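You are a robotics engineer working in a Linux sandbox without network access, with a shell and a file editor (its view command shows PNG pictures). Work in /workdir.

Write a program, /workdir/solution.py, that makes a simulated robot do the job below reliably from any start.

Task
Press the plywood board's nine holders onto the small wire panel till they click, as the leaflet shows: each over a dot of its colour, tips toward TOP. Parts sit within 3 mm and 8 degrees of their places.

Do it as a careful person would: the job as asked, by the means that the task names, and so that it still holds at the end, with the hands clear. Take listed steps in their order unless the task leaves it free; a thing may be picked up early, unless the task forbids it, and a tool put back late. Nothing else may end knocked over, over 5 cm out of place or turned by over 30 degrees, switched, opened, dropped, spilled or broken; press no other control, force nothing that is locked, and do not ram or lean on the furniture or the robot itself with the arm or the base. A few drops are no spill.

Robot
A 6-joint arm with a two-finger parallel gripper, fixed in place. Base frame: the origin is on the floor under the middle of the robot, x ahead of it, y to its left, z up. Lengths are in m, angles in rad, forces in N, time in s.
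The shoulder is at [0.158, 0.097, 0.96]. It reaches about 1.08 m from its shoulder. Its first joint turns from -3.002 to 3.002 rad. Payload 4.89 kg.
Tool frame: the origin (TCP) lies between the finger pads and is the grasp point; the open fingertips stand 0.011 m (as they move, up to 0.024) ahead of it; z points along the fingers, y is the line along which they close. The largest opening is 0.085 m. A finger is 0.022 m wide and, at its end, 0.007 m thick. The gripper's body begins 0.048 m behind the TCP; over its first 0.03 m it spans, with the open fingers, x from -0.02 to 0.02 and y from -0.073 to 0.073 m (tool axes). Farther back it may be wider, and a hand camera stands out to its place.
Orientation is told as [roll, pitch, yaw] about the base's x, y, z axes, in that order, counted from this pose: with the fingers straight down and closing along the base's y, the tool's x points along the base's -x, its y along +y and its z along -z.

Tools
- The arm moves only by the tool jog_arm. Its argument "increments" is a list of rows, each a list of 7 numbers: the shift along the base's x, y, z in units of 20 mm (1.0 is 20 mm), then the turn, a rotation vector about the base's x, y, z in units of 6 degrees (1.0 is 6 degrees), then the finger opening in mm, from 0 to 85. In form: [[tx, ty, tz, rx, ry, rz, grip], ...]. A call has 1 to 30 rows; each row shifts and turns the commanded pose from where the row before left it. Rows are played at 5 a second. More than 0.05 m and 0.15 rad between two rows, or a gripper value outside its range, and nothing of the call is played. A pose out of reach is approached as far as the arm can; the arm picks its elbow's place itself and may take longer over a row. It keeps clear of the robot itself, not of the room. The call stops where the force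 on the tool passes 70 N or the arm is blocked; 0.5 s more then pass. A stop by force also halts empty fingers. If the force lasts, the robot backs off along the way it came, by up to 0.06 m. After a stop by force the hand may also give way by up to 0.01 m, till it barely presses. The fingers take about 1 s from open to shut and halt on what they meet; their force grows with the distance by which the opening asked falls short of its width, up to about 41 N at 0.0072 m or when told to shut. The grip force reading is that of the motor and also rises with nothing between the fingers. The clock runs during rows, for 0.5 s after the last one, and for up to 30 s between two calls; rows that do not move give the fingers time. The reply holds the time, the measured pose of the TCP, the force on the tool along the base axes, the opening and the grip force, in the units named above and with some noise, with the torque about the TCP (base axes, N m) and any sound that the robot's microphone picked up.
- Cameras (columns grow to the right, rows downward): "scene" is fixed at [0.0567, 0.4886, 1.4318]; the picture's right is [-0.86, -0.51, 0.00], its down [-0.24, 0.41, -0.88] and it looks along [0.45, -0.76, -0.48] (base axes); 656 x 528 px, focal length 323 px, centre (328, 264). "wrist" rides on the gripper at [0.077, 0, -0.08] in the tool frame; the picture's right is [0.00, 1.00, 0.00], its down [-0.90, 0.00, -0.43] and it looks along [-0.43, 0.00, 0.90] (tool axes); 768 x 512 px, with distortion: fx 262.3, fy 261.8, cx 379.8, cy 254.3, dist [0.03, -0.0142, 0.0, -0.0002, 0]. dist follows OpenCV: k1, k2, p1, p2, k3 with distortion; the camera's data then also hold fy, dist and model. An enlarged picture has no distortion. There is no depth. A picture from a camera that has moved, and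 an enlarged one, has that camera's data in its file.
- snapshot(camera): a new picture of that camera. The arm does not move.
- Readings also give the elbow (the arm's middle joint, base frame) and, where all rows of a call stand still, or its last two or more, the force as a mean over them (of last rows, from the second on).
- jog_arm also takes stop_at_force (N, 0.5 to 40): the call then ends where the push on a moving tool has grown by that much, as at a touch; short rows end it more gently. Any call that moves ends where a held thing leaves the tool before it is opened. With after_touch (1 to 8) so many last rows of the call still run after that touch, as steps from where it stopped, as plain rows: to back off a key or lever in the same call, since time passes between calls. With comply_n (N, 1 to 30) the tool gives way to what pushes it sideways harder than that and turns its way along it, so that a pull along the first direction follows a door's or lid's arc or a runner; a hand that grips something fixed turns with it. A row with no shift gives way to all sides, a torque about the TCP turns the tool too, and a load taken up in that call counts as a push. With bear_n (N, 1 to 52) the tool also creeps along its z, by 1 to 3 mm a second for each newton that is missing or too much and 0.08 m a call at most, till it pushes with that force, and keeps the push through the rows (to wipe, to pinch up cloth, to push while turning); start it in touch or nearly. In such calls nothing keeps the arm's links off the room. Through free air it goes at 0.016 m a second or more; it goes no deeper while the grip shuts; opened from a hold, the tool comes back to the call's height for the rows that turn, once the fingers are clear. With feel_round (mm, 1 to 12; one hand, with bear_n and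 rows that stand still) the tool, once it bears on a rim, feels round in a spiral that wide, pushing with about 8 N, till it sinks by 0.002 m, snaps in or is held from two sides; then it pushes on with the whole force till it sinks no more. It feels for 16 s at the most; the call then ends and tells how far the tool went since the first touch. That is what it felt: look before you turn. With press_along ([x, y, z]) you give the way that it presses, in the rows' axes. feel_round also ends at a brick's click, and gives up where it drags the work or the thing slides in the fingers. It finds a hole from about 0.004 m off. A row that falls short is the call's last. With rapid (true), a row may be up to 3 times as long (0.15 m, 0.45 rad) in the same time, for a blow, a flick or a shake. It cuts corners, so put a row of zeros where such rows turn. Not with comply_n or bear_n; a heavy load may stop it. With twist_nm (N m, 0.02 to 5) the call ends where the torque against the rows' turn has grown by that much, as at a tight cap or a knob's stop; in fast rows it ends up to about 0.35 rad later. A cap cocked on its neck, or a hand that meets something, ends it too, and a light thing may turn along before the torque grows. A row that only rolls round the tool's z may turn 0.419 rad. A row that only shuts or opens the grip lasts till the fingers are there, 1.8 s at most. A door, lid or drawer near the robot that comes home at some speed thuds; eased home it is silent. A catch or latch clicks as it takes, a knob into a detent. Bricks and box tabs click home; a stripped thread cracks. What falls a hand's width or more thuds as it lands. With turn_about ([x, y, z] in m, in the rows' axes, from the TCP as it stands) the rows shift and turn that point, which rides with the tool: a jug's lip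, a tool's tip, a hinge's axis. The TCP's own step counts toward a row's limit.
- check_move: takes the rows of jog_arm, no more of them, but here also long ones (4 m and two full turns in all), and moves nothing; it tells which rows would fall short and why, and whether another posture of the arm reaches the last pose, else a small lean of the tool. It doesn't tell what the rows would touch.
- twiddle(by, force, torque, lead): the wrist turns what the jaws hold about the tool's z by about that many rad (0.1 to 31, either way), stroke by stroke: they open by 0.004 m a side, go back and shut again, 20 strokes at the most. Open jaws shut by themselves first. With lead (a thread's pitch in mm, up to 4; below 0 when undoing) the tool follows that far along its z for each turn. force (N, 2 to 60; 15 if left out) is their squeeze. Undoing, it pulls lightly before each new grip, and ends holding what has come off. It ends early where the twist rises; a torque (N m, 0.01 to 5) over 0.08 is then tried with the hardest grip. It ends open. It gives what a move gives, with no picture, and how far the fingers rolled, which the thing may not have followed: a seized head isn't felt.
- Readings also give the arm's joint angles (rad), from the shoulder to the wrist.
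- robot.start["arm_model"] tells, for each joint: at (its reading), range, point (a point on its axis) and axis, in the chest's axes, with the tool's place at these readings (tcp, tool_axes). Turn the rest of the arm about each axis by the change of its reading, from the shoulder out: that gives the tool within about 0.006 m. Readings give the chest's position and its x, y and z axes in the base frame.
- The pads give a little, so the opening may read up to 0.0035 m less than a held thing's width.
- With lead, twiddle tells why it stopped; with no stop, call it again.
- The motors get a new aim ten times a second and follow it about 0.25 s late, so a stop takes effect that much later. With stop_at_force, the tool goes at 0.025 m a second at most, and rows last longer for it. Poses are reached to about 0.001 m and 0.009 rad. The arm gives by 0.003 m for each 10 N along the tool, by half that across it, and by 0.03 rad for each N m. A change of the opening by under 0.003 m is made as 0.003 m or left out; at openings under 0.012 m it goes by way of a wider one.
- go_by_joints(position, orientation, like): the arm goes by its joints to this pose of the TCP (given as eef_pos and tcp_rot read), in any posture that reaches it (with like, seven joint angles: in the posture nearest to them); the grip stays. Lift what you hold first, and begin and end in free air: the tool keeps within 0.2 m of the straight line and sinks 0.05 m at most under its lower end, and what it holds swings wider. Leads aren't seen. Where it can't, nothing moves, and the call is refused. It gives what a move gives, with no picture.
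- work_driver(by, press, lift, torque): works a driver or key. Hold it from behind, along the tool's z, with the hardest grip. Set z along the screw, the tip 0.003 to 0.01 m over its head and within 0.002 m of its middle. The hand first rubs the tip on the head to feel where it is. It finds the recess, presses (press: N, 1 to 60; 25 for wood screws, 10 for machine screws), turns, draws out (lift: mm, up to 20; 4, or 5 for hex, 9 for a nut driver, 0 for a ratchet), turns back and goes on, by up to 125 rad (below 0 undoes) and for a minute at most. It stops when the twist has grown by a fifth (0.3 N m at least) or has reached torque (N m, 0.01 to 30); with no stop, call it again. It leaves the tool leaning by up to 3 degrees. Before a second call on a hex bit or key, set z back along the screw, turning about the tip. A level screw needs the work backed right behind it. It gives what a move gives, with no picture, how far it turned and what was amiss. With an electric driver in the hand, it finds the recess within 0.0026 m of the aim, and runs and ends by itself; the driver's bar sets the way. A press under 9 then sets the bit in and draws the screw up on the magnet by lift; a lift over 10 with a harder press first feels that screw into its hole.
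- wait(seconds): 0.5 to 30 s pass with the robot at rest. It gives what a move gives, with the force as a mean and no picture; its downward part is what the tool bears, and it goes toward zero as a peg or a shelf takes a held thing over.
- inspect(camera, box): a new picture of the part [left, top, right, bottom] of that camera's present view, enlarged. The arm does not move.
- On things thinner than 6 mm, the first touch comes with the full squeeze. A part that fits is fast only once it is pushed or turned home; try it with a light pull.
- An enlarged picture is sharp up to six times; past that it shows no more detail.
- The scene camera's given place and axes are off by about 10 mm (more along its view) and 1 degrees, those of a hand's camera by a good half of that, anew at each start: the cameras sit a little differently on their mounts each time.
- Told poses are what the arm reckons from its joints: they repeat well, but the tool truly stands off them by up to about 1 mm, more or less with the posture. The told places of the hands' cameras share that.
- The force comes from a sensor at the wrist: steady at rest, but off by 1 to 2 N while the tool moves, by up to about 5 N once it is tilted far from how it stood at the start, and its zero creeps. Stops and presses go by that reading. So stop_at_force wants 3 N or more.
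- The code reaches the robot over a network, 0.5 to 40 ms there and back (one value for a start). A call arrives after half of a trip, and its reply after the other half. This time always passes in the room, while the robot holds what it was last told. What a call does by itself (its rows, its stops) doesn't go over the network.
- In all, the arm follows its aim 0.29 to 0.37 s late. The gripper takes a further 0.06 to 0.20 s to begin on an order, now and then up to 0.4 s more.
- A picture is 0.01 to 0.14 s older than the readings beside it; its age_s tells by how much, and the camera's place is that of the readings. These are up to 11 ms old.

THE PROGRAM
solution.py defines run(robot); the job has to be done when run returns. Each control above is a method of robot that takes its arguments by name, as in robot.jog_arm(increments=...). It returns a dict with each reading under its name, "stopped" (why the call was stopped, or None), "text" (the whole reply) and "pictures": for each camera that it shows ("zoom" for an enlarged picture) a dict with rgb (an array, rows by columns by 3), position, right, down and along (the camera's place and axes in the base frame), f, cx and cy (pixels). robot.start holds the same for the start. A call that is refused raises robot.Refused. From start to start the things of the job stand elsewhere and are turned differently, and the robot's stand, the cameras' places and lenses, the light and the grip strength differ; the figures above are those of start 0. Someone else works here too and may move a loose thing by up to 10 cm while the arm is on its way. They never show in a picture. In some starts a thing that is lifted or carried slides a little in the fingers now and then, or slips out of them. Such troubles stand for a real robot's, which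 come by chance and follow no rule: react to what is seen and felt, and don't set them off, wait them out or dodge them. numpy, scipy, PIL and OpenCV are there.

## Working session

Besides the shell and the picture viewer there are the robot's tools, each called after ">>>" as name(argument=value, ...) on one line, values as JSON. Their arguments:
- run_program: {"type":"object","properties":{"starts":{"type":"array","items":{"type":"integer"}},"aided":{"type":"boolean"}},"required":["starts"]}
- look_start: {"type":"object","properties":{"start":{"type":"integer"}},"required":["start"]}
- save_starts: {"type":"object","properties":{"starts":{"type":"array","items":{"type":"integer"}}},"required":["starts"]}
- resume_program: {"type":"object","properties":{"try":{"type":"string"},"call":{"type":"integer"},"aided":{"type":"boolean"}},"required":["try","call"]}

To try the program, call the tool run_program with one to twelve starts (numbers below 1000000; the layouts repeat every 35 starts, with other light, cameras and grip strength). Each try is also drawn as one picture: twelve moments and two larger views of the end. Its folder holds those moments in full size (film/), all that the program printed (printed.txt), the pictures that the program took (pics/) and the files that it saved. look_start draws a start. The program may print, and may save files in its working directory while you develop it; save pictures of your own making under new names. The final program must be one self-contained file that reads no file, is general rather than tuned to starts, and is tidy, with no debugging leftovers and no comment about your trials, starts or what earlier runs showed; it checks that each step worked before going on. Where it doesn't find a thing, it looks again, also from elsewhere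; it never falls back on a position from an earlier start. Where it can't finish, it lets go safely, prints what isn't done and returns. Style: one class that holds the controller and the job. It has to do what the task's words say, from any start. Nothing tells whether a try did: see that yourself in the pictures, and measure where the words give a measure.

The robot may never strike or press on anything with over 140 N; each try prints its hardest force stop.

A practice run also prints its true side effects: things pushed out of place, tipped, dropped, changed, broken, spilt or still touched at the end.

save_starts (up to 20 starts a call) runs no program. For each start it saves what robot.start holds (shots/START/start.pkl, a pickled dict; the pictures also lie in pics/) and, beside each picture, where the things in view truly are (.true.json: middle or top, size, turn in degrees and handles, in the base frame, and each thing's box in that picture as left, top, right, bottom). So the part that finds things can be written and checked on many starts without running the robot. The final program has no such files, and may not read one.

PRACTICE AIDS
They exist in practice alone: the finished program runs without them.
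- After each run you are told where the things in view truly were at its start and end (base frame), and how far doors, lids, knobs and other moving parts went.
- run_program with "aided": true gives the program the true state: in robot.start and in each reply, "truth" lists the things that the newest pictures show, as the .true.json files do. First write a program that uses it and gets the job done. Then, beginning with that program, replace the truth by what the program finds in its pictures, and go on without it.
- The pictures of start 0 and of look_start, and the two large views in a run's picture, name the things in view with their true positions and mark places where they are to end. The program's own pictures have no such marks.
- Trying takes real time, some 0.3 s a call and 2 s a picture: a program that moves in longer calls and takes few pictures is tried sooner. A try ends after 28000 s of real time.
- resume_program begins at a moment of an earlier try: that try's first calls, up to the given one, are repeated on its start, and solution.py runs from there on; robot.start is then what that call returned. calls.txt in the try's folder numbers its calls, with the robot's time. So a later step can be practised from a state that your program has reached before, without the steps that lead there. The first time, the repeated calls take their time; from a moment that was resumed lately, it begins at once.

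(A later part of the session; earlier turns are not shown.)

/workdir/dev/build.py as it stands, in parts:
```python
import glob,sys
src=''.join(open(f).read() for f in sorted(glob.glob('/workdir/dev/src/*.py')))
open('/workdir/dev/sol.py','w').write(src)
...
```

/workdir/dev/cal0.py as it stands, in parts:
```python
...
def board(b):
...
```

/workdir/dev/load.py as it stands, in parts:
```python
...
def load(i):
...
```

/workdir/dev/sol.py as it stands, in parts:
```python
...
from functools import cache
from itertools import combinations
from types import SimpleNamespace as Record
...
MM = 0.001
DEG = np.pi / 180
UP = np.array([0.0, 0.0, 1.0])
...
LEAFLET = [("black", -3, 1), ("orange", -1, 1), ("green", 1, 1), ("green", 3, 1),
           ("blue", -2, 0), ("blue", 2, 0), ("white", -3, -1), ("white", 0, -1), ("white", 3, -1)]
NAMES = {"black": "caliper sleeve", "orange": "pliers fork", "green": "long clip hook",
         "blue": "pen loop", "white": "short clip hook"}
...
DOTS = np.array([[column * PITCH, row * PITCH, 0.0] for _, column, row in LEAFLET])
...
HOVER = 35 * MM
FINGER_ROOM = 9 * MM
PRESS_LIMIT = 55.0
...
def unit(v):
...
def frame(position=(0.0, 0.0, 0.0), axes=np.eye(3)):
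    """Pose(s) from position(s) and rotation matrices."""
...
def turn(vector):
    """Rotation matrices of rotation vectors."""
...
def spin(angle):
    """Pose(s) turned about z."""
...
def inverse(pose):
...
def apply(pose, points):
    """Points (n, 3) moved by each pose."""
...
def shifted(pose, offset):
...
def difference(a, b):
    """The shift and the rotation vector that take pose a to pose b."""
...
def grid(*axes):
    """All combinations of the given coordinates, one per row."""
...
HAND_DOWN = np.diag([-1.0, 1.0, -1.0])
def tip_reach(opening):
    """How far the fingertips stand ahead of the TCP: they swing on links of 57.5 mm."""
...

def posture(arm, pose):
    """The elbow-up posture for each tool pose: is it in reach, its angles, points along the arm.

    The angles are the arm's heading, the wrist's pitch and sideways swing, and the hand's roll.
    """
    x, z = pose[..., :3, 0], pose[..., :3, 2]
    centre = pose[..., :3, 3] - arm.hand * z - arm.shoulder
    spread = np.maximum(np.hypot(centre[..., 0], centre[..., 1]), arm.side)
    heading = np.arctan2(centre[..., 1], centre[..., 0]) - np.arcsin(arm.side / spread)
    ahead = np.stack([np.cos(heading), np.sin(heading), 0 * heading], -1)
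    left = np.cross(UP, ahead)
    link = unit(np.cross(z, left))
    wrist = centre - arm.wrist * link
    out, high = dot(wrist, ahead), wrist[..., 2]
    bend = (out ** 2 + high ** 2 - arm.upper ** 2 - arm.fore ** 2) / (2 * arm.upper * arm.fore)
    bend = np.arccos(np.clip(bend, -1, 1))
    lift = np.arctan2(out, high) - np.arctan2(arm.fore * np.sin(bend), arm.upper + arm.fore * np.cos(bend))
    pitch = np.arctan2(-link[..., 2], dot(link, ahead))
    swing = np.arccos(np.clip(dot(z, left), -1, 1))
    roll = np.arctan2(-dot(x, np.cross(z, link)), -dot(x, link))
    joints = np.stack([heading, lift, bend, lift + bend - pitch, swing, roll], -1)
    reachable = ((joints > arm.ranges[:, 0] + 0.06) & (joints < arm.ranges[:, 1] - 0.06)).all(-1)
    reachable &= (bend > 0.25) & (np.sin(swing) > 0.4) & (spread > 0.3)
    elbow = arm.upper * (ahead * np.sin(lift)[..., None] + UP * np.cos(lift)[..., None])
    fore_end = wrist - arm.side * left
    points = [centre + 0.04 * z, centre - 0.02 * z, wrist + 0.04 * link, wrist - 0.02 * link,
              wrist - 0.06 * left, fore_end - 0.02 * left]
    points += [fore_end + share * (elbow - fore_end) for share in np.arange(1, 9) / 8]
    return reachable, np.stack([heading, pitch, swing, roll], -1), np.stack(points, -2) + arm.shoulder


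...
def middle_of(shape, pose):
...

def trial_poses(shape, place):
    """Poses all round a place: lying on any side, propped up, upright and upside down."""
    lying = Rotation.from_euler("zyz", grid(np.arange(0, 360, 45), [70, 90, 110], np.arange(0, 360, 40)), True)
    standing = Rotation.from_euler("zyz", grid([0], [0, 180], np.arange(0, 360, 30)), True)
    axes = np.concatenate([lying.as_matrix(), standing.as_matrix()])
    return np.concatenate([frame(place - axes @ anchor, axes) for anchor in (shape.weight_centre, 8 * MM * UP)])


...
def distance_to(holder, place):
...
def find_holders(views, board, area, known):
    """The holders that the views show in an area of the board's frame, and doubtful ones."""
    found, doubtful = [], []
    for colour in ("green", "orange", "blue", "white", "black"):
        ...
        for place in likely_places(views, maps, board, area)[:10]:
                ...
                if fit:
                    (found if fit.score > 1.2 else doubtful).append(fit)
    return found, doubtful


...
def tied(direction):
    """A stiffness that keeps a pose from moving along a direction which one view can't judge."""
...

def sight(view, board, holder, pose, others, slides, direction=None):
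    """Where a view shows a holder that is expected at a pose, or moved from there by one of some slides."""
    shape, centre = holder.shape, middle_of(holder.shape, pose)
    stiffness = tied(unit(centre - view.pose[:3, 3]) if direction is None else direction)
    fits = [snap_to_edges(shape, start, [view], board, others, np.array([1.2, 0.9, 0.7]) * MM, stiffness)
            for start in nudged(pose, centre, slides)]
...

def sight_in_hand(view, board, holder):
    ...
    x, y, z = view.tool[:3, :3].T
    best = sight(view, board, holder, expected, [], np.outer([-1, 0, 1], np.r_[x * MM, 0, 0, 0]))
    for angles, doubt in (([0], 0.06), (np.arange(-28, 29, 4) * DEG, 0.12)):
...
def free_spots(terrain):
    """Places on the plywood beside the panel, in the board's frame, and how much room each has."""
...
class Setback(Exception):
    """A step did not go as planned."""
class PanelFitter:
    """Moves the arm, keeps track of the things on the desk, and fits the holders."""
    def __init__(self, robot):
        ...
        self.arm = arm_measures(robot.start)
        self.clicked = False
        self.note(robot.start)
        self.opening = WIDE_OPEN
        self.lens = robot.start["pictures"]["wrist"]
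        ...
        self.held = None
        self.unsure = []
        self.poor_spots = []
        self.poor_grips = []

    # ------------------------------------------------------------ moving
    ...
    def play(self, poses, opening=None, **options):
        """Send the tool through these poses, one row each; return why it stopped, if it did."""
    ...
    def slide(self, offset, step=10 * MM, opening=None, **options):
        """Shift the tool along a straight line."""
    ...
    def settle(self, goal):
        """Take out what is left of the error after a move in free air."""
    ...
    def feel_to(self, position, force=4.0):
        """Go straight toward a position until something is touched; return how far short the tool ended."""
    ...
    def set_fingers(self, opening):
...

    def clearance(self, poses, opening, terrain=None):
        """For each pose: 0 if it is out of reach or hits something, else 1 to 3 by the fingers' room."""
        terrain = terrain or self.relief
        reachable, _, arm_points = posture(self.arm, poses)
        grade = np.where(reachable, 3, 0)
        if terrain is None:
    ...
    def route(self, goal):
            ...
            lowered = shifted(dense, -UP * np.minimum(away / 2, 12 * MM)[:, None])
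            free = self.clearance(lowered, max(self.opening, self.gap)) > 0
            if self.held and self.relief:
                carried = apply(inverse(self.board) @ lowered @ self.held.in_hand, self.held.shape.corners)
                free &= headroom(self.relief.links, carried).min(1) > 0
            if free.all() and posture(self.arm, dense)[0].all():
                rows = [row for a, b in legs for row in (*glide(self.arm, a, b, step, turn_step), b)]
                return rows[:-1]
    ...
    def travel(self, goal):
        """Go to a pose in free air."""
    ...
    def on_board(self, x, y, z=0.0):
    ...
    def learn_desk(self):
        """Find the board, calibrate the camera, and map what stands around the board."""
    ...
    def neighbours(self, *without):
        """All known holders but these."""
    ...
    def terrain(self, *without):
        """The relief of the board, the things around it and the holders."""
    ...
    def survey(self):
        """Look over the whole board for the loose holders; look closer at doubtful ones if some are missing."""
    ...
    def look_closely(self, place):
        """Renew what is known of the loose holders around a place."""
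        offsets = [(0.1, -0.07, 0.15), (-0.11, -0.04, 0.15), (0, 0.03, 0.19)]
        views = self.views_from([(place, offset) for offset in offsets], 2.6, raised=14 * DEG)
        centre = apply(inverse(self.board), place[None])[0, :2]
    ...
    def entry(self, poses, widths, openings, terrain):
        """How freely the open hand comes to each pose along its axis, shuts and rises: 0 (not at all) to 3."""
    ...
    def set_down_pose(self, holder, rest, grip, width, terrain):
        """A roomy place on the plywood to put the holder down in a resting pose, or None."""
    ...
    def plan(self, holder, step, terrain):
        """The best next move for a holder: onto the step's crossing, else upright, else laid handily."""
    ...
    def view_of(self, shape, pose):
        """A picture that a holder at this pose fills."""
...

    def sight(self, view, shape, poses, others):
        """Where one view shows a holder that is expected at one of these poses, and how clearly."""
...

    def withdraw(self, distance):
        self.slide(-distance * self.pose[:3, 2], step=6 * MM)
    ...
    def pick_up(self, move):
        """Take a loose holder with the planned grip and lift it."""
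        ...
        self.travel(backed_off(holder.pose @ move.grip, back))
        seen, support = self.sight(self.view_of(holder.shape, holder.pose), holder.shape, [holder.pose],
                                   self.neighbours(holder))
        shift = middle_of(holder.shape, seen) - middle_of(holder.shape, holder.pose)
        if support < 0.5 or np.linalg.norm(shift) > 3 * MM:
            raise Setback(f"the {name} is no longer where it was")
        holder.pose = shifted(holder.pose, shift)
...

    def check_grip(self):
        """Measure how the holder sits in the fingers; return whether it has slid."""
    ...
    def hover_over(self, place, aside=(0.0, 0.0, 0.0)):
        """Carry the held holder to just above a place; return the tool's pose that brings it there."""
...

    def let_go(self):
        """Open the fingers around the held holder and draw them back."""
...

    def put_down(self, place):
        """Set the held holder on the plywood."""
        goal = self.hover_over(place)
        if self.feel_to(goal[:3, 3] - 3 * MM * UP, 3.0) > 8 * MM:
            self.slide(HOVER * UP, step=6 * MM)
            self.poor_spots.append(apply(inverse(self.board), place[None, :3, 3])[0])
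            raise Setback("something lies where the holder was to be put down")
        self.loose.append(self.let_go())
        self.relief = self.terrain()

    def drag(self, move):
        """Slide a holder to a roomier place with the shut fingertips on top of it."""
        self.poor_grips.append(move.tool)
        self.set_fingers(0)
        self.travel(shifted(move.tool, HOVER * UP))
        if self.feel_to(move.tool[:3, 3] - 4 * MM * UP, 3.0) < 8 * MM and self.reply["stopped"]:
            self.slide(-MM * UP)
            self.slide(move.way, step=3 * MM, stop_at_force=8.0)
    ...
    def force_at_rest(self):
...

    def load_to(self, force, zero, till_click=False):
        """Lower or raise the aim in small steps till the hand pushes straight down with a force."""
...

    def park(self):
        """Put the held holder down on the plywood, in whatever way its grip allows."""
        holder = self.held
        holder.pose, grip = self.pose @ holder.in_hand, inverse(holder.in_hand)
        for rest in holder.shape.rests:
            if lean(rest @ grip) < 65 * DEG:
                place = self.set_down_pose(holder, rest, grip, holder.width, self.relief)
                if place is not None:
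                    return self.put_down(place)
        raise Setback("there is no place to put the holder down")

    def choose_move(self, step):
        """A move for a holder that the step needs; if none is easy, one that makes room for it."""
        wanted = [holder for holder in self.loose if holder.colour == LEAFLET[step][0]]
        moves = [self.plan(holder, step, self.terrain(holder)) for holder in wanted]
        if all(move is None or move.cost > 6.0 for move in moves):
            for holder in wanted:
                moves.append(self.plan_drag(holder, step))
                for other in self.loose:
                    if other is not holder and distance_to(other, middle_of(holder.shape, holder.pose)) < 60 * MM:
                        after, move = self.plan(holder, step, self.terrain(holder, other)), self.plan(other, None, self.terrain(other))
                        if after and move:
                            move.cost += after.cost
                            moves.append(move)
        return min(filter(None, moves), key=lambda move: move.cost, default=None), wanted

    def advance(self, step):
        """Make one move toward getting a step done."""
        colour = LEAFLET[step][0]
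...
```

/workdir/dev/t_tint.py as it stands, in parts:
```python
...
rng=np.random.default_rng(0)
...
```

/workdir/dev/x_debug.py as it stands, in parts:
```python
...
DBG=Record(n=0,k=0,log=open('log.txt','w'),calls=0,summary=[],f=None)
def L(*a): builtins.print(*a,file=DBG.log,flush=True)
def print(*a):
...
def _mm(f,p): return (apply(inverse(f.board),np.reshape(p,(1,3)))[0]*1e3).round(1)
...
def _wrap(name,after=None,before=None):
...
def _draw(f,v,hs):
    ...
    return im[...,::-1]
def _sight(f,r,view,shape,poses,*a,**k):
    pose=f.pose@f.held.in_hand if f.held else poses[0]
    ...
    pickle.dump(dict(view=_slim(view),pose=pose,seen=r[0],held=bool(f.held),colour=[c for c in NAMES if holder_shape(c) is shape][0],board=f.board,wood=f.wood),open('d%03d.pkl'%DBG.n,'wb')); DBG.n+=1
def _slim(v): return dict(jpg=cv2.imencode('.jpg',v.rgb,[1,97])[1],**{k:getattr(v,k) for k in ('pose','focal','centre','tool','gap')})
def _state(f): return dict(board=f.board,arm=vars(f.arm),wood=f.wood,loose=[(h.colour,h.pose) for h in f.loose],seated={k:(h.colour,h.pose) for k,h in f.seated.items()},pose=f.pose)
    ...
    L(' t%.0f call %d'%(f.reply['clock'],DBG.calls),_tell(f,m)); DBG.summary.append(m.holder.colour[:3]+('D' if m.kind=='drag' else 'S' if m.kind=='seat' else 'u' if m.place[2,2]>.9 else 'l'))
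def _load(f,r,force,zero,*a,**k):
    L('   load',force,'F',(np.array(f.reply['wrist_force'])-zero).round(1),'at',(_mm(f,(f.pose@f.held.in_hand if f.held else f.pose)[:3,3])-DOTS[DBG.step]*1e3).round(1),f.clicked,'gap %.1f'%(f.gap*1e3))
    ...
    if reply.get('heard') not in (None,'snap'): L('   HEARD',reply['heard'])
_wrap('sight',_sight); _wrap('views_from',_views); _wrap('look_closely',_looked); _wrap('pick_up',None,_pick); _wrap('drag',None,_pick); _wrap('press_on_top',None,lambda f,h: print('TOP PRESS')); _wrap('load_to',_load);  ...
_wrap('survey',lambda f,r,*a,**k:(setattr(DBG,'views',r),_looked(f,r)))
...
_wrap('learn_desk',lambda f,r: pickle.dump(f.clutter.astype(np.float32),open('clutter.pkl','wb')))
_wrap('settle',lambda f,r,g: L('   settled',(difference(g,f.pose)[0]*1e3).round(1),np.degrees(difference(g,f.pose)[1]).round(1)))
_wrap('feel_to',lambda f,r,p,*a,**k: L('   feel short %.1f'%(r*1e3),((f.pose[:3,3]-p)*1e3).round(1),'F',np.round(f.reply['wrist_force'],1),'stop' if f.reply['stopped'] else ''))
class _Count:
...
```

```bash
cd /workdir && python3 - <<'EOF'
def edit(name,*pairs):
    p='/workdir/dev/src/'+name; s=open(p).read()
    for a,b in pairs:
        assert a in s,(name,a)
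        s=s.replace(a,b)
    open(p,'w').write(s)
open('/workdir/dev/ed.py','w').write('''def edit(name,*pairs):
    p='/workdir/dev/'+(name if name.startswith('x_') or name.startswith('t_') else 'src/'+name); s=open(p).read()
    for a,b in pairs:
        assert a in s,(name,a)
        s=s.replace(a,b)
    open(p,'w').write(s)
def between(name,a,b,new):
    p='/workdir/dev/src/'+name; s=open(p).read(); i=s.index(a); j=s.index(b,i) if b else len(s)
    open(p,'w').write(s[:i]+new+s[j:])
''')
import sys; sys.path.insert(0,'/workdir/dev')
from ed import *
edit('50_seeing.py',('''def sight(view, board, holder, pose, others, slides, direction=None):''','''def sight(view, board, holder, pose, others, slides=None, direction=None):'''),
('''    stiffness = tied(unit(centre - view.pose[:3, 3]) if direction is None else direction)
''','''    ray = unit(centre - view.pose[:3, 3])
    if slides is None:
        across = unit(np.cross(ray, view.pose[:3, :2].T))
        slides = np.pad(grid([-MM, 0, MM], [-MM, 0, MM]) @ across, ((0, 0), (0, 3)))
    stiffness = tied(ray if direction is None else direction)
'''),
("[], np.outer([-1, 0, 1], np.r_[x * MM, 0, 0, 0]))","[])"),
("(found if fit.score > 1.2 else doubtful)","(found if fit.score > 1.2 or (fit.support > 0.75 and fit.score > 0.9) else doubtful)"))
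edit('30_hand.py',('''def posture(arm, pose):''','''def posture(arm, pose, spare=0.1):'''),
('''    The angles are the arm's heading, the wrist's pitch and sideways swing, and the hand's roll.
''','''    The angles are the arm's heading, the wrist's pitch and sideways swing, and the hand's roll.
    A pose counts as in reach if the joints have some range to spare.
'''),
('''    reachable = ((joints > arm.ranges[:, 0] + 0.06) & (joints < arm.ranges[:, 1] - 0.06)).all(-1)
    reachable &= (bend > 0.25) & (np.sin(swing) > 0.4) & (spread > 0.3)
''','''    reachable = (np.minimum(joints - arm.ranges[:, 0], arm.ranges[:, 1] - joints) > 0.03 + spare).all(-1)
    reachable &= (bend > 0.16 + spare) & (np.sin(swing) > 0.33 + spare) & (spread > 0.29 + spare / 5)
'''))
edit('70_control.py',('''    def clearance(self, poses, opening, terrain=None):''','''    def clearance(self, poses, opening, terrain=None, spare=0.1):'''),
('''posture(self.arm, poses)
        grade''','''posture(self.arm, poses, spare)
        grade'''),
('''            free = self.clearance(lowered, max(self.opening, self.gap)) > 0
''','''            free = self.clearance(lowered, max(self.opening, self.gap), spare=-0.03) > 0
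'''),
('''            if free.all() and posture(self.arm, dense)[0].all():
''','''            free |= (abs(dense - self.pose)[:, :2].max((1, 2)) < 3 * MM) & (dense[:, 2, 3] > self.pose[2, 3] - MM)
            if free.all() and posture(self.arm, dense, 0.0)[0].all():
'''),
('''        offsets = [(0.1, -0.07, 0.15), (-0.11, -0.04, 0.15), (0, 0.03, 0.19)]
''','''        self.looked.append(place)
        offsets = np.array([(0.1, -0.07, 0.15), (-0.11, -0.04, 0.15), (0, 0.03, 0.19)]) @ turn(next(self.swings) * UP)
'''),
('''        self.unsure = []
''','''        self.unsure = []
        self.looked = []
        self.swings = cycle(np.array([0, 25, -25, 12, -35, 35, -12]) * DEG)
'''))
edit('10_geometry.py',("import combinations","import combinations, cycle"))
between('80_actions.py',"    def sight(self","    def withdraw","")
edit('80_actions.py',('''        seen, support = self.sight(self.view_of(holder.shape, holder.pose), holder.shape, [holder.pose],
                                   self.neighbours(holder))
        shift = middle_of(holder.shape, seen) - middle_of(holder.shape, holder.pose)
        if support < 0.5 or np.linalg.norm(shift) > 3 * MM:
''','''        seen = sight(self.view_of(holder.shape, holder.pose), self.board, holder, holder.pose, self.neighbours(holder))
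        shift = middle_of(holder.shape, seen.pose) - middle_of(holder.shape, holder.pose)
        if seen.support < 0.5:
'''))
between('80_actions.py',"    def check_grip(","    def let_go(",'''    def hover_over(self, place):
        """Carry the held holder to just above a place and see how it sits in the fingers; return the view."""
        holder, name = self.held, NAMES[self.held.colour]
        for _ in range(3):
            self.travel(shifted(place @ inverse(holder.in_hand), HOVER * UP))
            expected = self.pose @ holder.in_hand
            view = self.view_of(holder.shape, expected)
            seen = sight_in_hand(view, self.board, holder)
            if seen.support < 0.5:
                raise Setback(f"the {name} can't be made out between the fingers")
            holder.pose, holder.in_hand = seen.pose, inverse(self.pose) @ seen.pose
            if apart(holder.shape, seen.pose, expected) < 2.5 * MM:
                return view
            if not self.entry(place[None] @ inverse(holder.in_hand), holder.width, holder.width + FINGER_ROOM, self.relief)[0]:
                break
        raise Setback(f"the {name} has slid too far in the fingers")

    def lower_to(self, goal, force):
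        """Come straight down on a pose from above; return how far above it something was touched."""
        self.settle(shifted(goal, HOVER * UP))
        self.zero = self.force_at_rest()
        return self.feel_to(goal[:3, 3] - 4 * MM * UP, force) - 4 * MM

    def rise_over(self, goal):
        self.slide(goal[:3, 3] + HOVER * UP - self.pose[:3, 3], step=6 * MM)

''')
between('80_actions.py',"    def put_down(","    def drag(",'''    def put_down(self, place):
        """Set the held holder on the plywood."""
        self.hover_over(place)
        goal = place @ inverse(self.held.in_hand)
        if self.lower_to(goal, 3.0) > 5 * MM:
            self.rise_over(goal)
            self.hover_over(place)
            goal = place @ inverse(self.held.in_hand)
            if self.lower_to(goal, 3.0) > 5 * MM:
                self.rise_over(goal)
                self.poor_spots.append(apply(inverse(self.board), place[None, :3, 3])[0])
                self.unsure.append(place[:3, 3])
                raise Setback("something lies where the holder was to be put down")
        self.loose.append(self.let_go())
        self.relief = self.terrain()

''')
between('80_actions.py',"    def load_to(",None,'''    def load_to(self, force, till_click=False):
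        """Lower or raise the aim in small steps till the hand pushes straight down with a force."""
        for _ in range(30):
            felt = np.array(self.reply["wrist_force"]) - self.zero
            if abs(felt[2] - force) < 1.5 or (till_click and self.clicked):
                return
            aim = np.r_[0.15 * felt[:2], np.clip(0.35 * (felt[2] - force), -2.0, 5.0)] * MM
            self.play([shifted(self.pose, aim)] * 3)

    def push_till_click(self):
        """Push down ever harder till it clicks, then ease off.

        The panel lies loose in its brackets, so the hand must never pull on a seated holder.
        """
        self.load_to(PRESS_LIMIT, till_click=True)
        self.load_to(2.0)

    def straddle(self, place, step):
        """Lower the held holder till its legs straddle both wires of its crossing."""
        for x, y in ((0, 0), (-1.3, 0), (1.3, 0), (0, 1.2), (0, -1.2), (-2.6, 0), (2.6, 0)):
            view = self.hover_over(place)
            wires, support = sight_wires(view, self.board, [self.held, *self.neighbours()], DOTS[step])
            seat = wires @ inverse(self.board) @ place if support > 0.55 else place
            goal = seat @ inverse(self.held.in_hand) @ frame([x * MM, y * MM, 0.0])
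            if self.lower_to(goal, 8.0) < 4.5 * MM or self.clicked:
                return
            self.rise_over(goal)
        raise Setback(f"the legs of the {NAMES[self.held.colour]} don't go over the wires")

    def press_on_top(self, holder):
        """Press a holder that stands on its crossing with the shut fingertips."""
        top = holder.pose[:3, 3] + holder.shape.height * UP
        goal = frame(top - tip_reach(0.0) * self.pose[:3, 2], self.pose[:3, :3])
        self.set_fingers(0)
        self.lower_to(goal, 4.0)
        if self.reply["stopped"]:
            self.push_till_click()
        self.rise_over(goal)

    def sits_at(self, holder, place):
        """Whether the hand camera shows the holder at this place."""
        seen = sight(self.view_of(holder.shape, place), self.board, holder, place, self.neighbours(holder))
        return seen.support > 0.5 and apart(holder.shape, seen.pose, place) < 3 * MM

    def press_home(self, place, step):
        """Press the held holder onto its crossing till it clicks, and let go."""
        self.clicked = False
        self.straddle(place, step)
        self.push_till_click()
        holder = self.let_go()
        holder.pose = place
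        if not self.clicked and self.sits_at(holder, place):
            self.press_on_top(holder)
        if not self.clicked:
            self.unsure.append(middle_of(holder.shape, place))
            raise Setback(f"the {NAMES[holder.colour]} didn't click")
        self.seated[step] = holder
        self.relief = self.terrain()
        if not self.sits_at(holder, place):
            print("DOUBT", step)
''')
edit('50_seeing.py',('''def trial_poses(''','''def apart(shape, first, second):
    """How far a holder's corners lie from each other in two poses, at most."""
    return abs(apply(first, shape.corners) - apply(second, shape.corners)).max()


def trial_poses('''))
edit('70_control.py',("        self.clicked = False\n","        self.clicked = False\n        self.zero = np.zeros(3)\n"))
between('90_job.py',"    def park(","    def choose_move(",'''    def park(self):
        """Put the held holder down on the plywood, in whatever way its grip allows."""
        holder = self.held
        holder.pose, grip = self.pose @ holder.in_hand, inverse(holder.in_hand)
        try:
            for rest in holder.shape.rests:
                place = self.set_down_pose(holder, rest, grip, holder.width, self.relief)
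                if place is not None:
                    return self.put_down(place)
        except Setback as setback:
            print(setback)
        if self.held:
            self.put_down_by_touch()

    def put_down_by_touch(self):
        """Lower the held holder over the roomiest spot till something touches, and let go."""
        spots, room = free_spots(self.relief)
        spots = apply(self.board, spots[np.argsort(-room)[:60]])
        overhead = np.array([frame(spot + 0.11 * UP) @ spin(roll) @ frame(axes=HAND_DOWN)
                             for spot in spots for roll in np.arange(4) * np.pi / 2])
        goals = overhead[self.clearance(shifted(overhead, -0.07 * UP), self.held.width) > 0]
        if len(goals):
            self.travel(goals[0])
        self.feel_to(np.r_[self.pose[:2, 3], self.board[2, 3]], 3.0)
        holder = self.let_go()
        self.unsure.append(np.r_[holder.pose[:2, 3], self.board[2, 3] + 10 * MM])

''')
between('90_job.py',"    def advance(",None,'''    def next_move(self, step):
        """Choose a move, having looked closely at the holder that it is for."""
        colour = LEAFLET[step][0]
        self.looked = []
        while self.unsure:
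            self.look_closely(self.unsure.pop())
        for _ in range(6):
            if not any(holder.colour == colour for holder in self.loose):
                self.survey()
            move, wanted = self.choose_move(step)
            if not wanted:
                raise Setback(f"no {NAMES[colour]} is to be seen")
            places = [middle_of(holder.shape, holder.pose) for holder in ([move.holder] if move else wanted)]
            unseen = [place for place in places if all(np.linalg.norm(place - other) > 30 * MM for other in self.looked)]
            if move and not unseen:
                return move
            if not unseen:
                break
            self.look_closely(unseen[0])
        raise Setback(f"there is no way to grip the {NAMES[colour]}")

    def advance(self, step):
        """Make one move toward getting a step done."""
        if self.held:
            return self.park()
        move = self.next_move(step)
        if move.kind == "drag":
            return self.drag(move)
        self.pick_up(move)
        if move.kind == "seat":
            return self.press_home(move.place, step)
        self.put_down(move.place)
        if move.place[2, 2] < 0.9:
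            self.poor_spots.append(apply(inverse(self.board), move.place[None, :3, 3])[0])

    def fit_holders(self):
        self.learn_desk()
        for step in range(len(LEAFLET)):
            self.poor_spots, self.poor_grips = [], []
            for _ in range(14):
                try:
                    self.advance(step)
                except Setback as setback:
                    print(f"step {step + 1}: {setback}")
                if step in self.seated:
                    break
            else:
                break
        self.slide(0.08 * UP)


def run(robot):
    PanelFitter(robot).fit_holders()
''')
p='/workdir/dev/x_debug.py'; s=open(p).read()
i=s.index("def _sight("); j=s.index("def _slim")
s=s[:i]+'''def _shot(view,holder,pose,r,held):
    f=DBG.f; shape=holder.shape
    R=f.pose[:3,:3]; d=(middle_of(shape,r.pose)-middle_of(shape,pose))@R*1e3; w=np.degrees(difference(pose,r.pose)[1]@R)
    L('   sight#%d %s x1 sup %.2f d'%(DBG.n,'held' if held else 'free',r.support),d.round(1),w.round(1),'gap %.1f'%(f.gap*1e3),'SLID' if held and apart(shape,pose,r.pose)>2.5e-3 else '')
    if held and apart(shape,pose,r.pose)>2.5e-3: DBG.summary.append('~')
    cv2.imwrite('d%03d.jpg'%DBG.n,_draw(f,view,[(shape,r.pose)]))
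    pickle.dump(dict(view=_slim(view),pose=pose,seen=r.pose,held=held,colour=holder.colour,board=f.board,wood=f.wood),open('d%03d.pkl'%DBG.n,'wb')); DBG.n+=1
_s0,_s1,_s2=sight,sight_in_hand,sight_wires
def sight(view,board,holder,pose,*a,**k):
    r=_s0(view,board,holder,pose,*a,**k)
    if not DBG.f.held: _shot(view,holder,pose,r,False)
    return r
def sight_in_hand(view,board,holder):
    r=_s1(view,board,holder); _shot(view,holder,view.tool@holder.in_hand,r,True); return r
def sight_wires(view,board,hs,c):
    r=_s2(view,board,hs,c); L('   wires %.2f'%r[1],((apply(inverse(board)@r[0],c[None])[0]-c)*1e3).round(1)); return r
'''+s[j:]
s=s.replace("_wrap('sight',_sight); ","").replace("def _load(f,r,force,zero,","def _load(f,r,force,").replace("-zero)","-f.zero)")
s=s.replace("_wrap('settle',lambda f,r,g: L('   settled',(difference(g,f.pose)[0]*1e3).round(1),np.degrees(difference(g,f.pose)[1]).round(1)))\n","_wrap('park',None,lambda f: print('PARK')); _wrap('put_down_by_touch',None,lambda f: print('BY TOUCH'))\n")
open(p,'w').write(s)
EOF
cat > dev/x_drop.py <<'EOF'
def _fit(self):
    self.learn_desk(); rng=np.random.default_rng(int(abs(self.board[0,3]*1e6))%1000)
    order=['white','green','white','black','white','blue','orange']; truth=[]
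    for n,c in enumerate(order):
        try:
            off=lambda h: abs(_mm(self,h.pose[:3,3])[0])>165 or abs(_mm(self,h.pose[:3,3])[1])>85
            ms=[m for m in (self.plan(h,None,self.terrain(h)) for h in self.loose if h.colour==c and off(h)) if m]
            if not ms: continue
            m=min(ms,key=lambda m:m.cost); p=middle_of(m.holder.shape,m.holder.pose); self.look_closely(p)
            h=min([h for h in self.loose if h.colour==c],key=lambda h:distance_to(h,p)); m=self.plan(h,None,self.terrain(h)); self.pick_up(m)
            x,y=[(-110,-30),(-50,35),(0,-36),(55,30),(105,-35),(-115,40),(115,40)][n]+rng.uniform(-10,10,2)
            R=self.pose[:3,:3] if n%3==2 else (spin(0.0)@m.place@m.grip)[:3,:3]
            g=frame(axes=R); low=apply(g@h.in_hand,h.shape.corners); g=frame(self.on_board(x*MM,y*MM,rng.uniform(35,55)*MM)-np.r_[low[:,:2].mean(0),low[:,2].min()],R)
            self.travel(shifted(g,20*MM*UP)); self.slide(-20*MM*UP); self.held=None; self.set_fingers(h.width+25*MM); self.slide(40*MM*UP)
            self.look_closely(self.on_board(x*MM,y*MM,10*MM))
            t=[(t['name'],_mm(self,np.array(t['centre'])).round(),t.get('tilt')) for t in DBG.truth if t['name'] in NAMES.values() and abs(_mm(self,np.array(t['centre']))[0]-x)<70]
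            L('DROP',c,round(x),round(y),'look',DBG.k-1,t)
        except Exception as e:
            L(traceback.format_exc())
            if self.held: self.park()
    self.survey()
PanelFitter.fit_holders=_fit
def _ga(s,n):
    g=getattr(s.r,n)
    def w(*a,**k):
        DBG.calls+=1; r=g(*a,**k)
        if r.get('truth'): DBG.truth=r['truth']
        return r
    return w
_Count.__getattr__=_ga
EOF
python3 dev/build.py dev/x_debug.py dev/x_drop.py; python3 -c "import ast;ast.parse(open('solution.py').read())"; python3 -m pyflakes dev/sol.py 2>&1 | head; python3 -c "
import json,glob
print(json.load(open(glob.glob('shots/2/**/*.true.json',recursive=True)[0])).__repr__()[:600])"
```

```text
python3.13: No module named pyflakes
{'time_s': 0.0, 'things': [{'name': 'caliper sleeve', 'centre': [0.653, 0.248, 0.878], 'size': [0.024, 0.018, 0.025], 'yaw': 145.0, 'tilt': 90, 'foot_top_z': [0.869, 0.887], 'box': [673, 281, 700, 300]}, {'name': 'pliers fork', 'centre': [0.592, -0.062, 0.873], 'size': [0.028, 0.018, 0.045], 'yaw': 35.0, 'tilt': 88, 'foot_top_z': [0.857, 0.889], 'box': [507, 248, 540, 272]}, {'name': 'long clip hook', 'centre': [0.773, 0.184, 0.877], 'size': [0.018, 0.018, 0.057], 'yaw': 78.0, 'tilt': 96, 'foot_top_z': [0.865, 0.888], 'box': [608, 331, 640, 345]}, {'name': 'long clip hook', 'centre': [0.677, -
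```

```bash
cd /workdir; ls; ls dev dev/src runs; wc -l dev/src/*.py solution.py
```

```text
dev
pics
runs
shots
solution.py
start0
v
dev:
base.py
brd.py
build.py
cal0.npy
cal0.py
cal1.npy
cal2.npy
cal3.npy
cal4.npy
cal5.npy
cal6.npy
cal7.npy
cal8.npy
cal9.npy
ed.py
geo0.pkl
geo0.py
load.py
mont.py
sol.py
src
t_find.py
t_fit.py
t_hand.py
t_ik.py
t_log.py
t_map.py
t_plan.py
t_stereo.py
t_survey.py
t_tint.py
wires.py
x_collect.py
x_debug.py
x_drop.py
x_try1.py

dev/src:
10_geometry.py
20_shapes.py
30_hand.py
40_pictures.py
50_seeing.py
60_grips.py
70_control.py
75_plan.py
80_actions.py
90_job.py

runs:
002_start1
003_start0
004_start0
005_start0
005_start1
005_start2
005_start3
005_start4
005_start5
005_start6
005_start7
005_start8
005_start9
006_start4
007_start0
007_start5
008_start0
008_start1
008_start2
008_start3
008_start6
008_start7
008_start8
008_start9
009_start3
010_start1
010_start3
011_start0
011_start1
011_start2
011_start3
011_start4
011_start5
   128 dev/src/10_geometry.py
   102 dev/src/20_shapes.py
   142 dev/src/30_hand.py
   112 dev/src/40_pictures.py
   402 dev/src/50_seeing.py
    73 dev/src/60_grips.py
   324 dev/src/70_control.py
   138 dev/src/75_plan.py
   173 dev/src/80_actions.py
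    98 dev/src/90_job.py
  1805 solution.py
  3497 total
```

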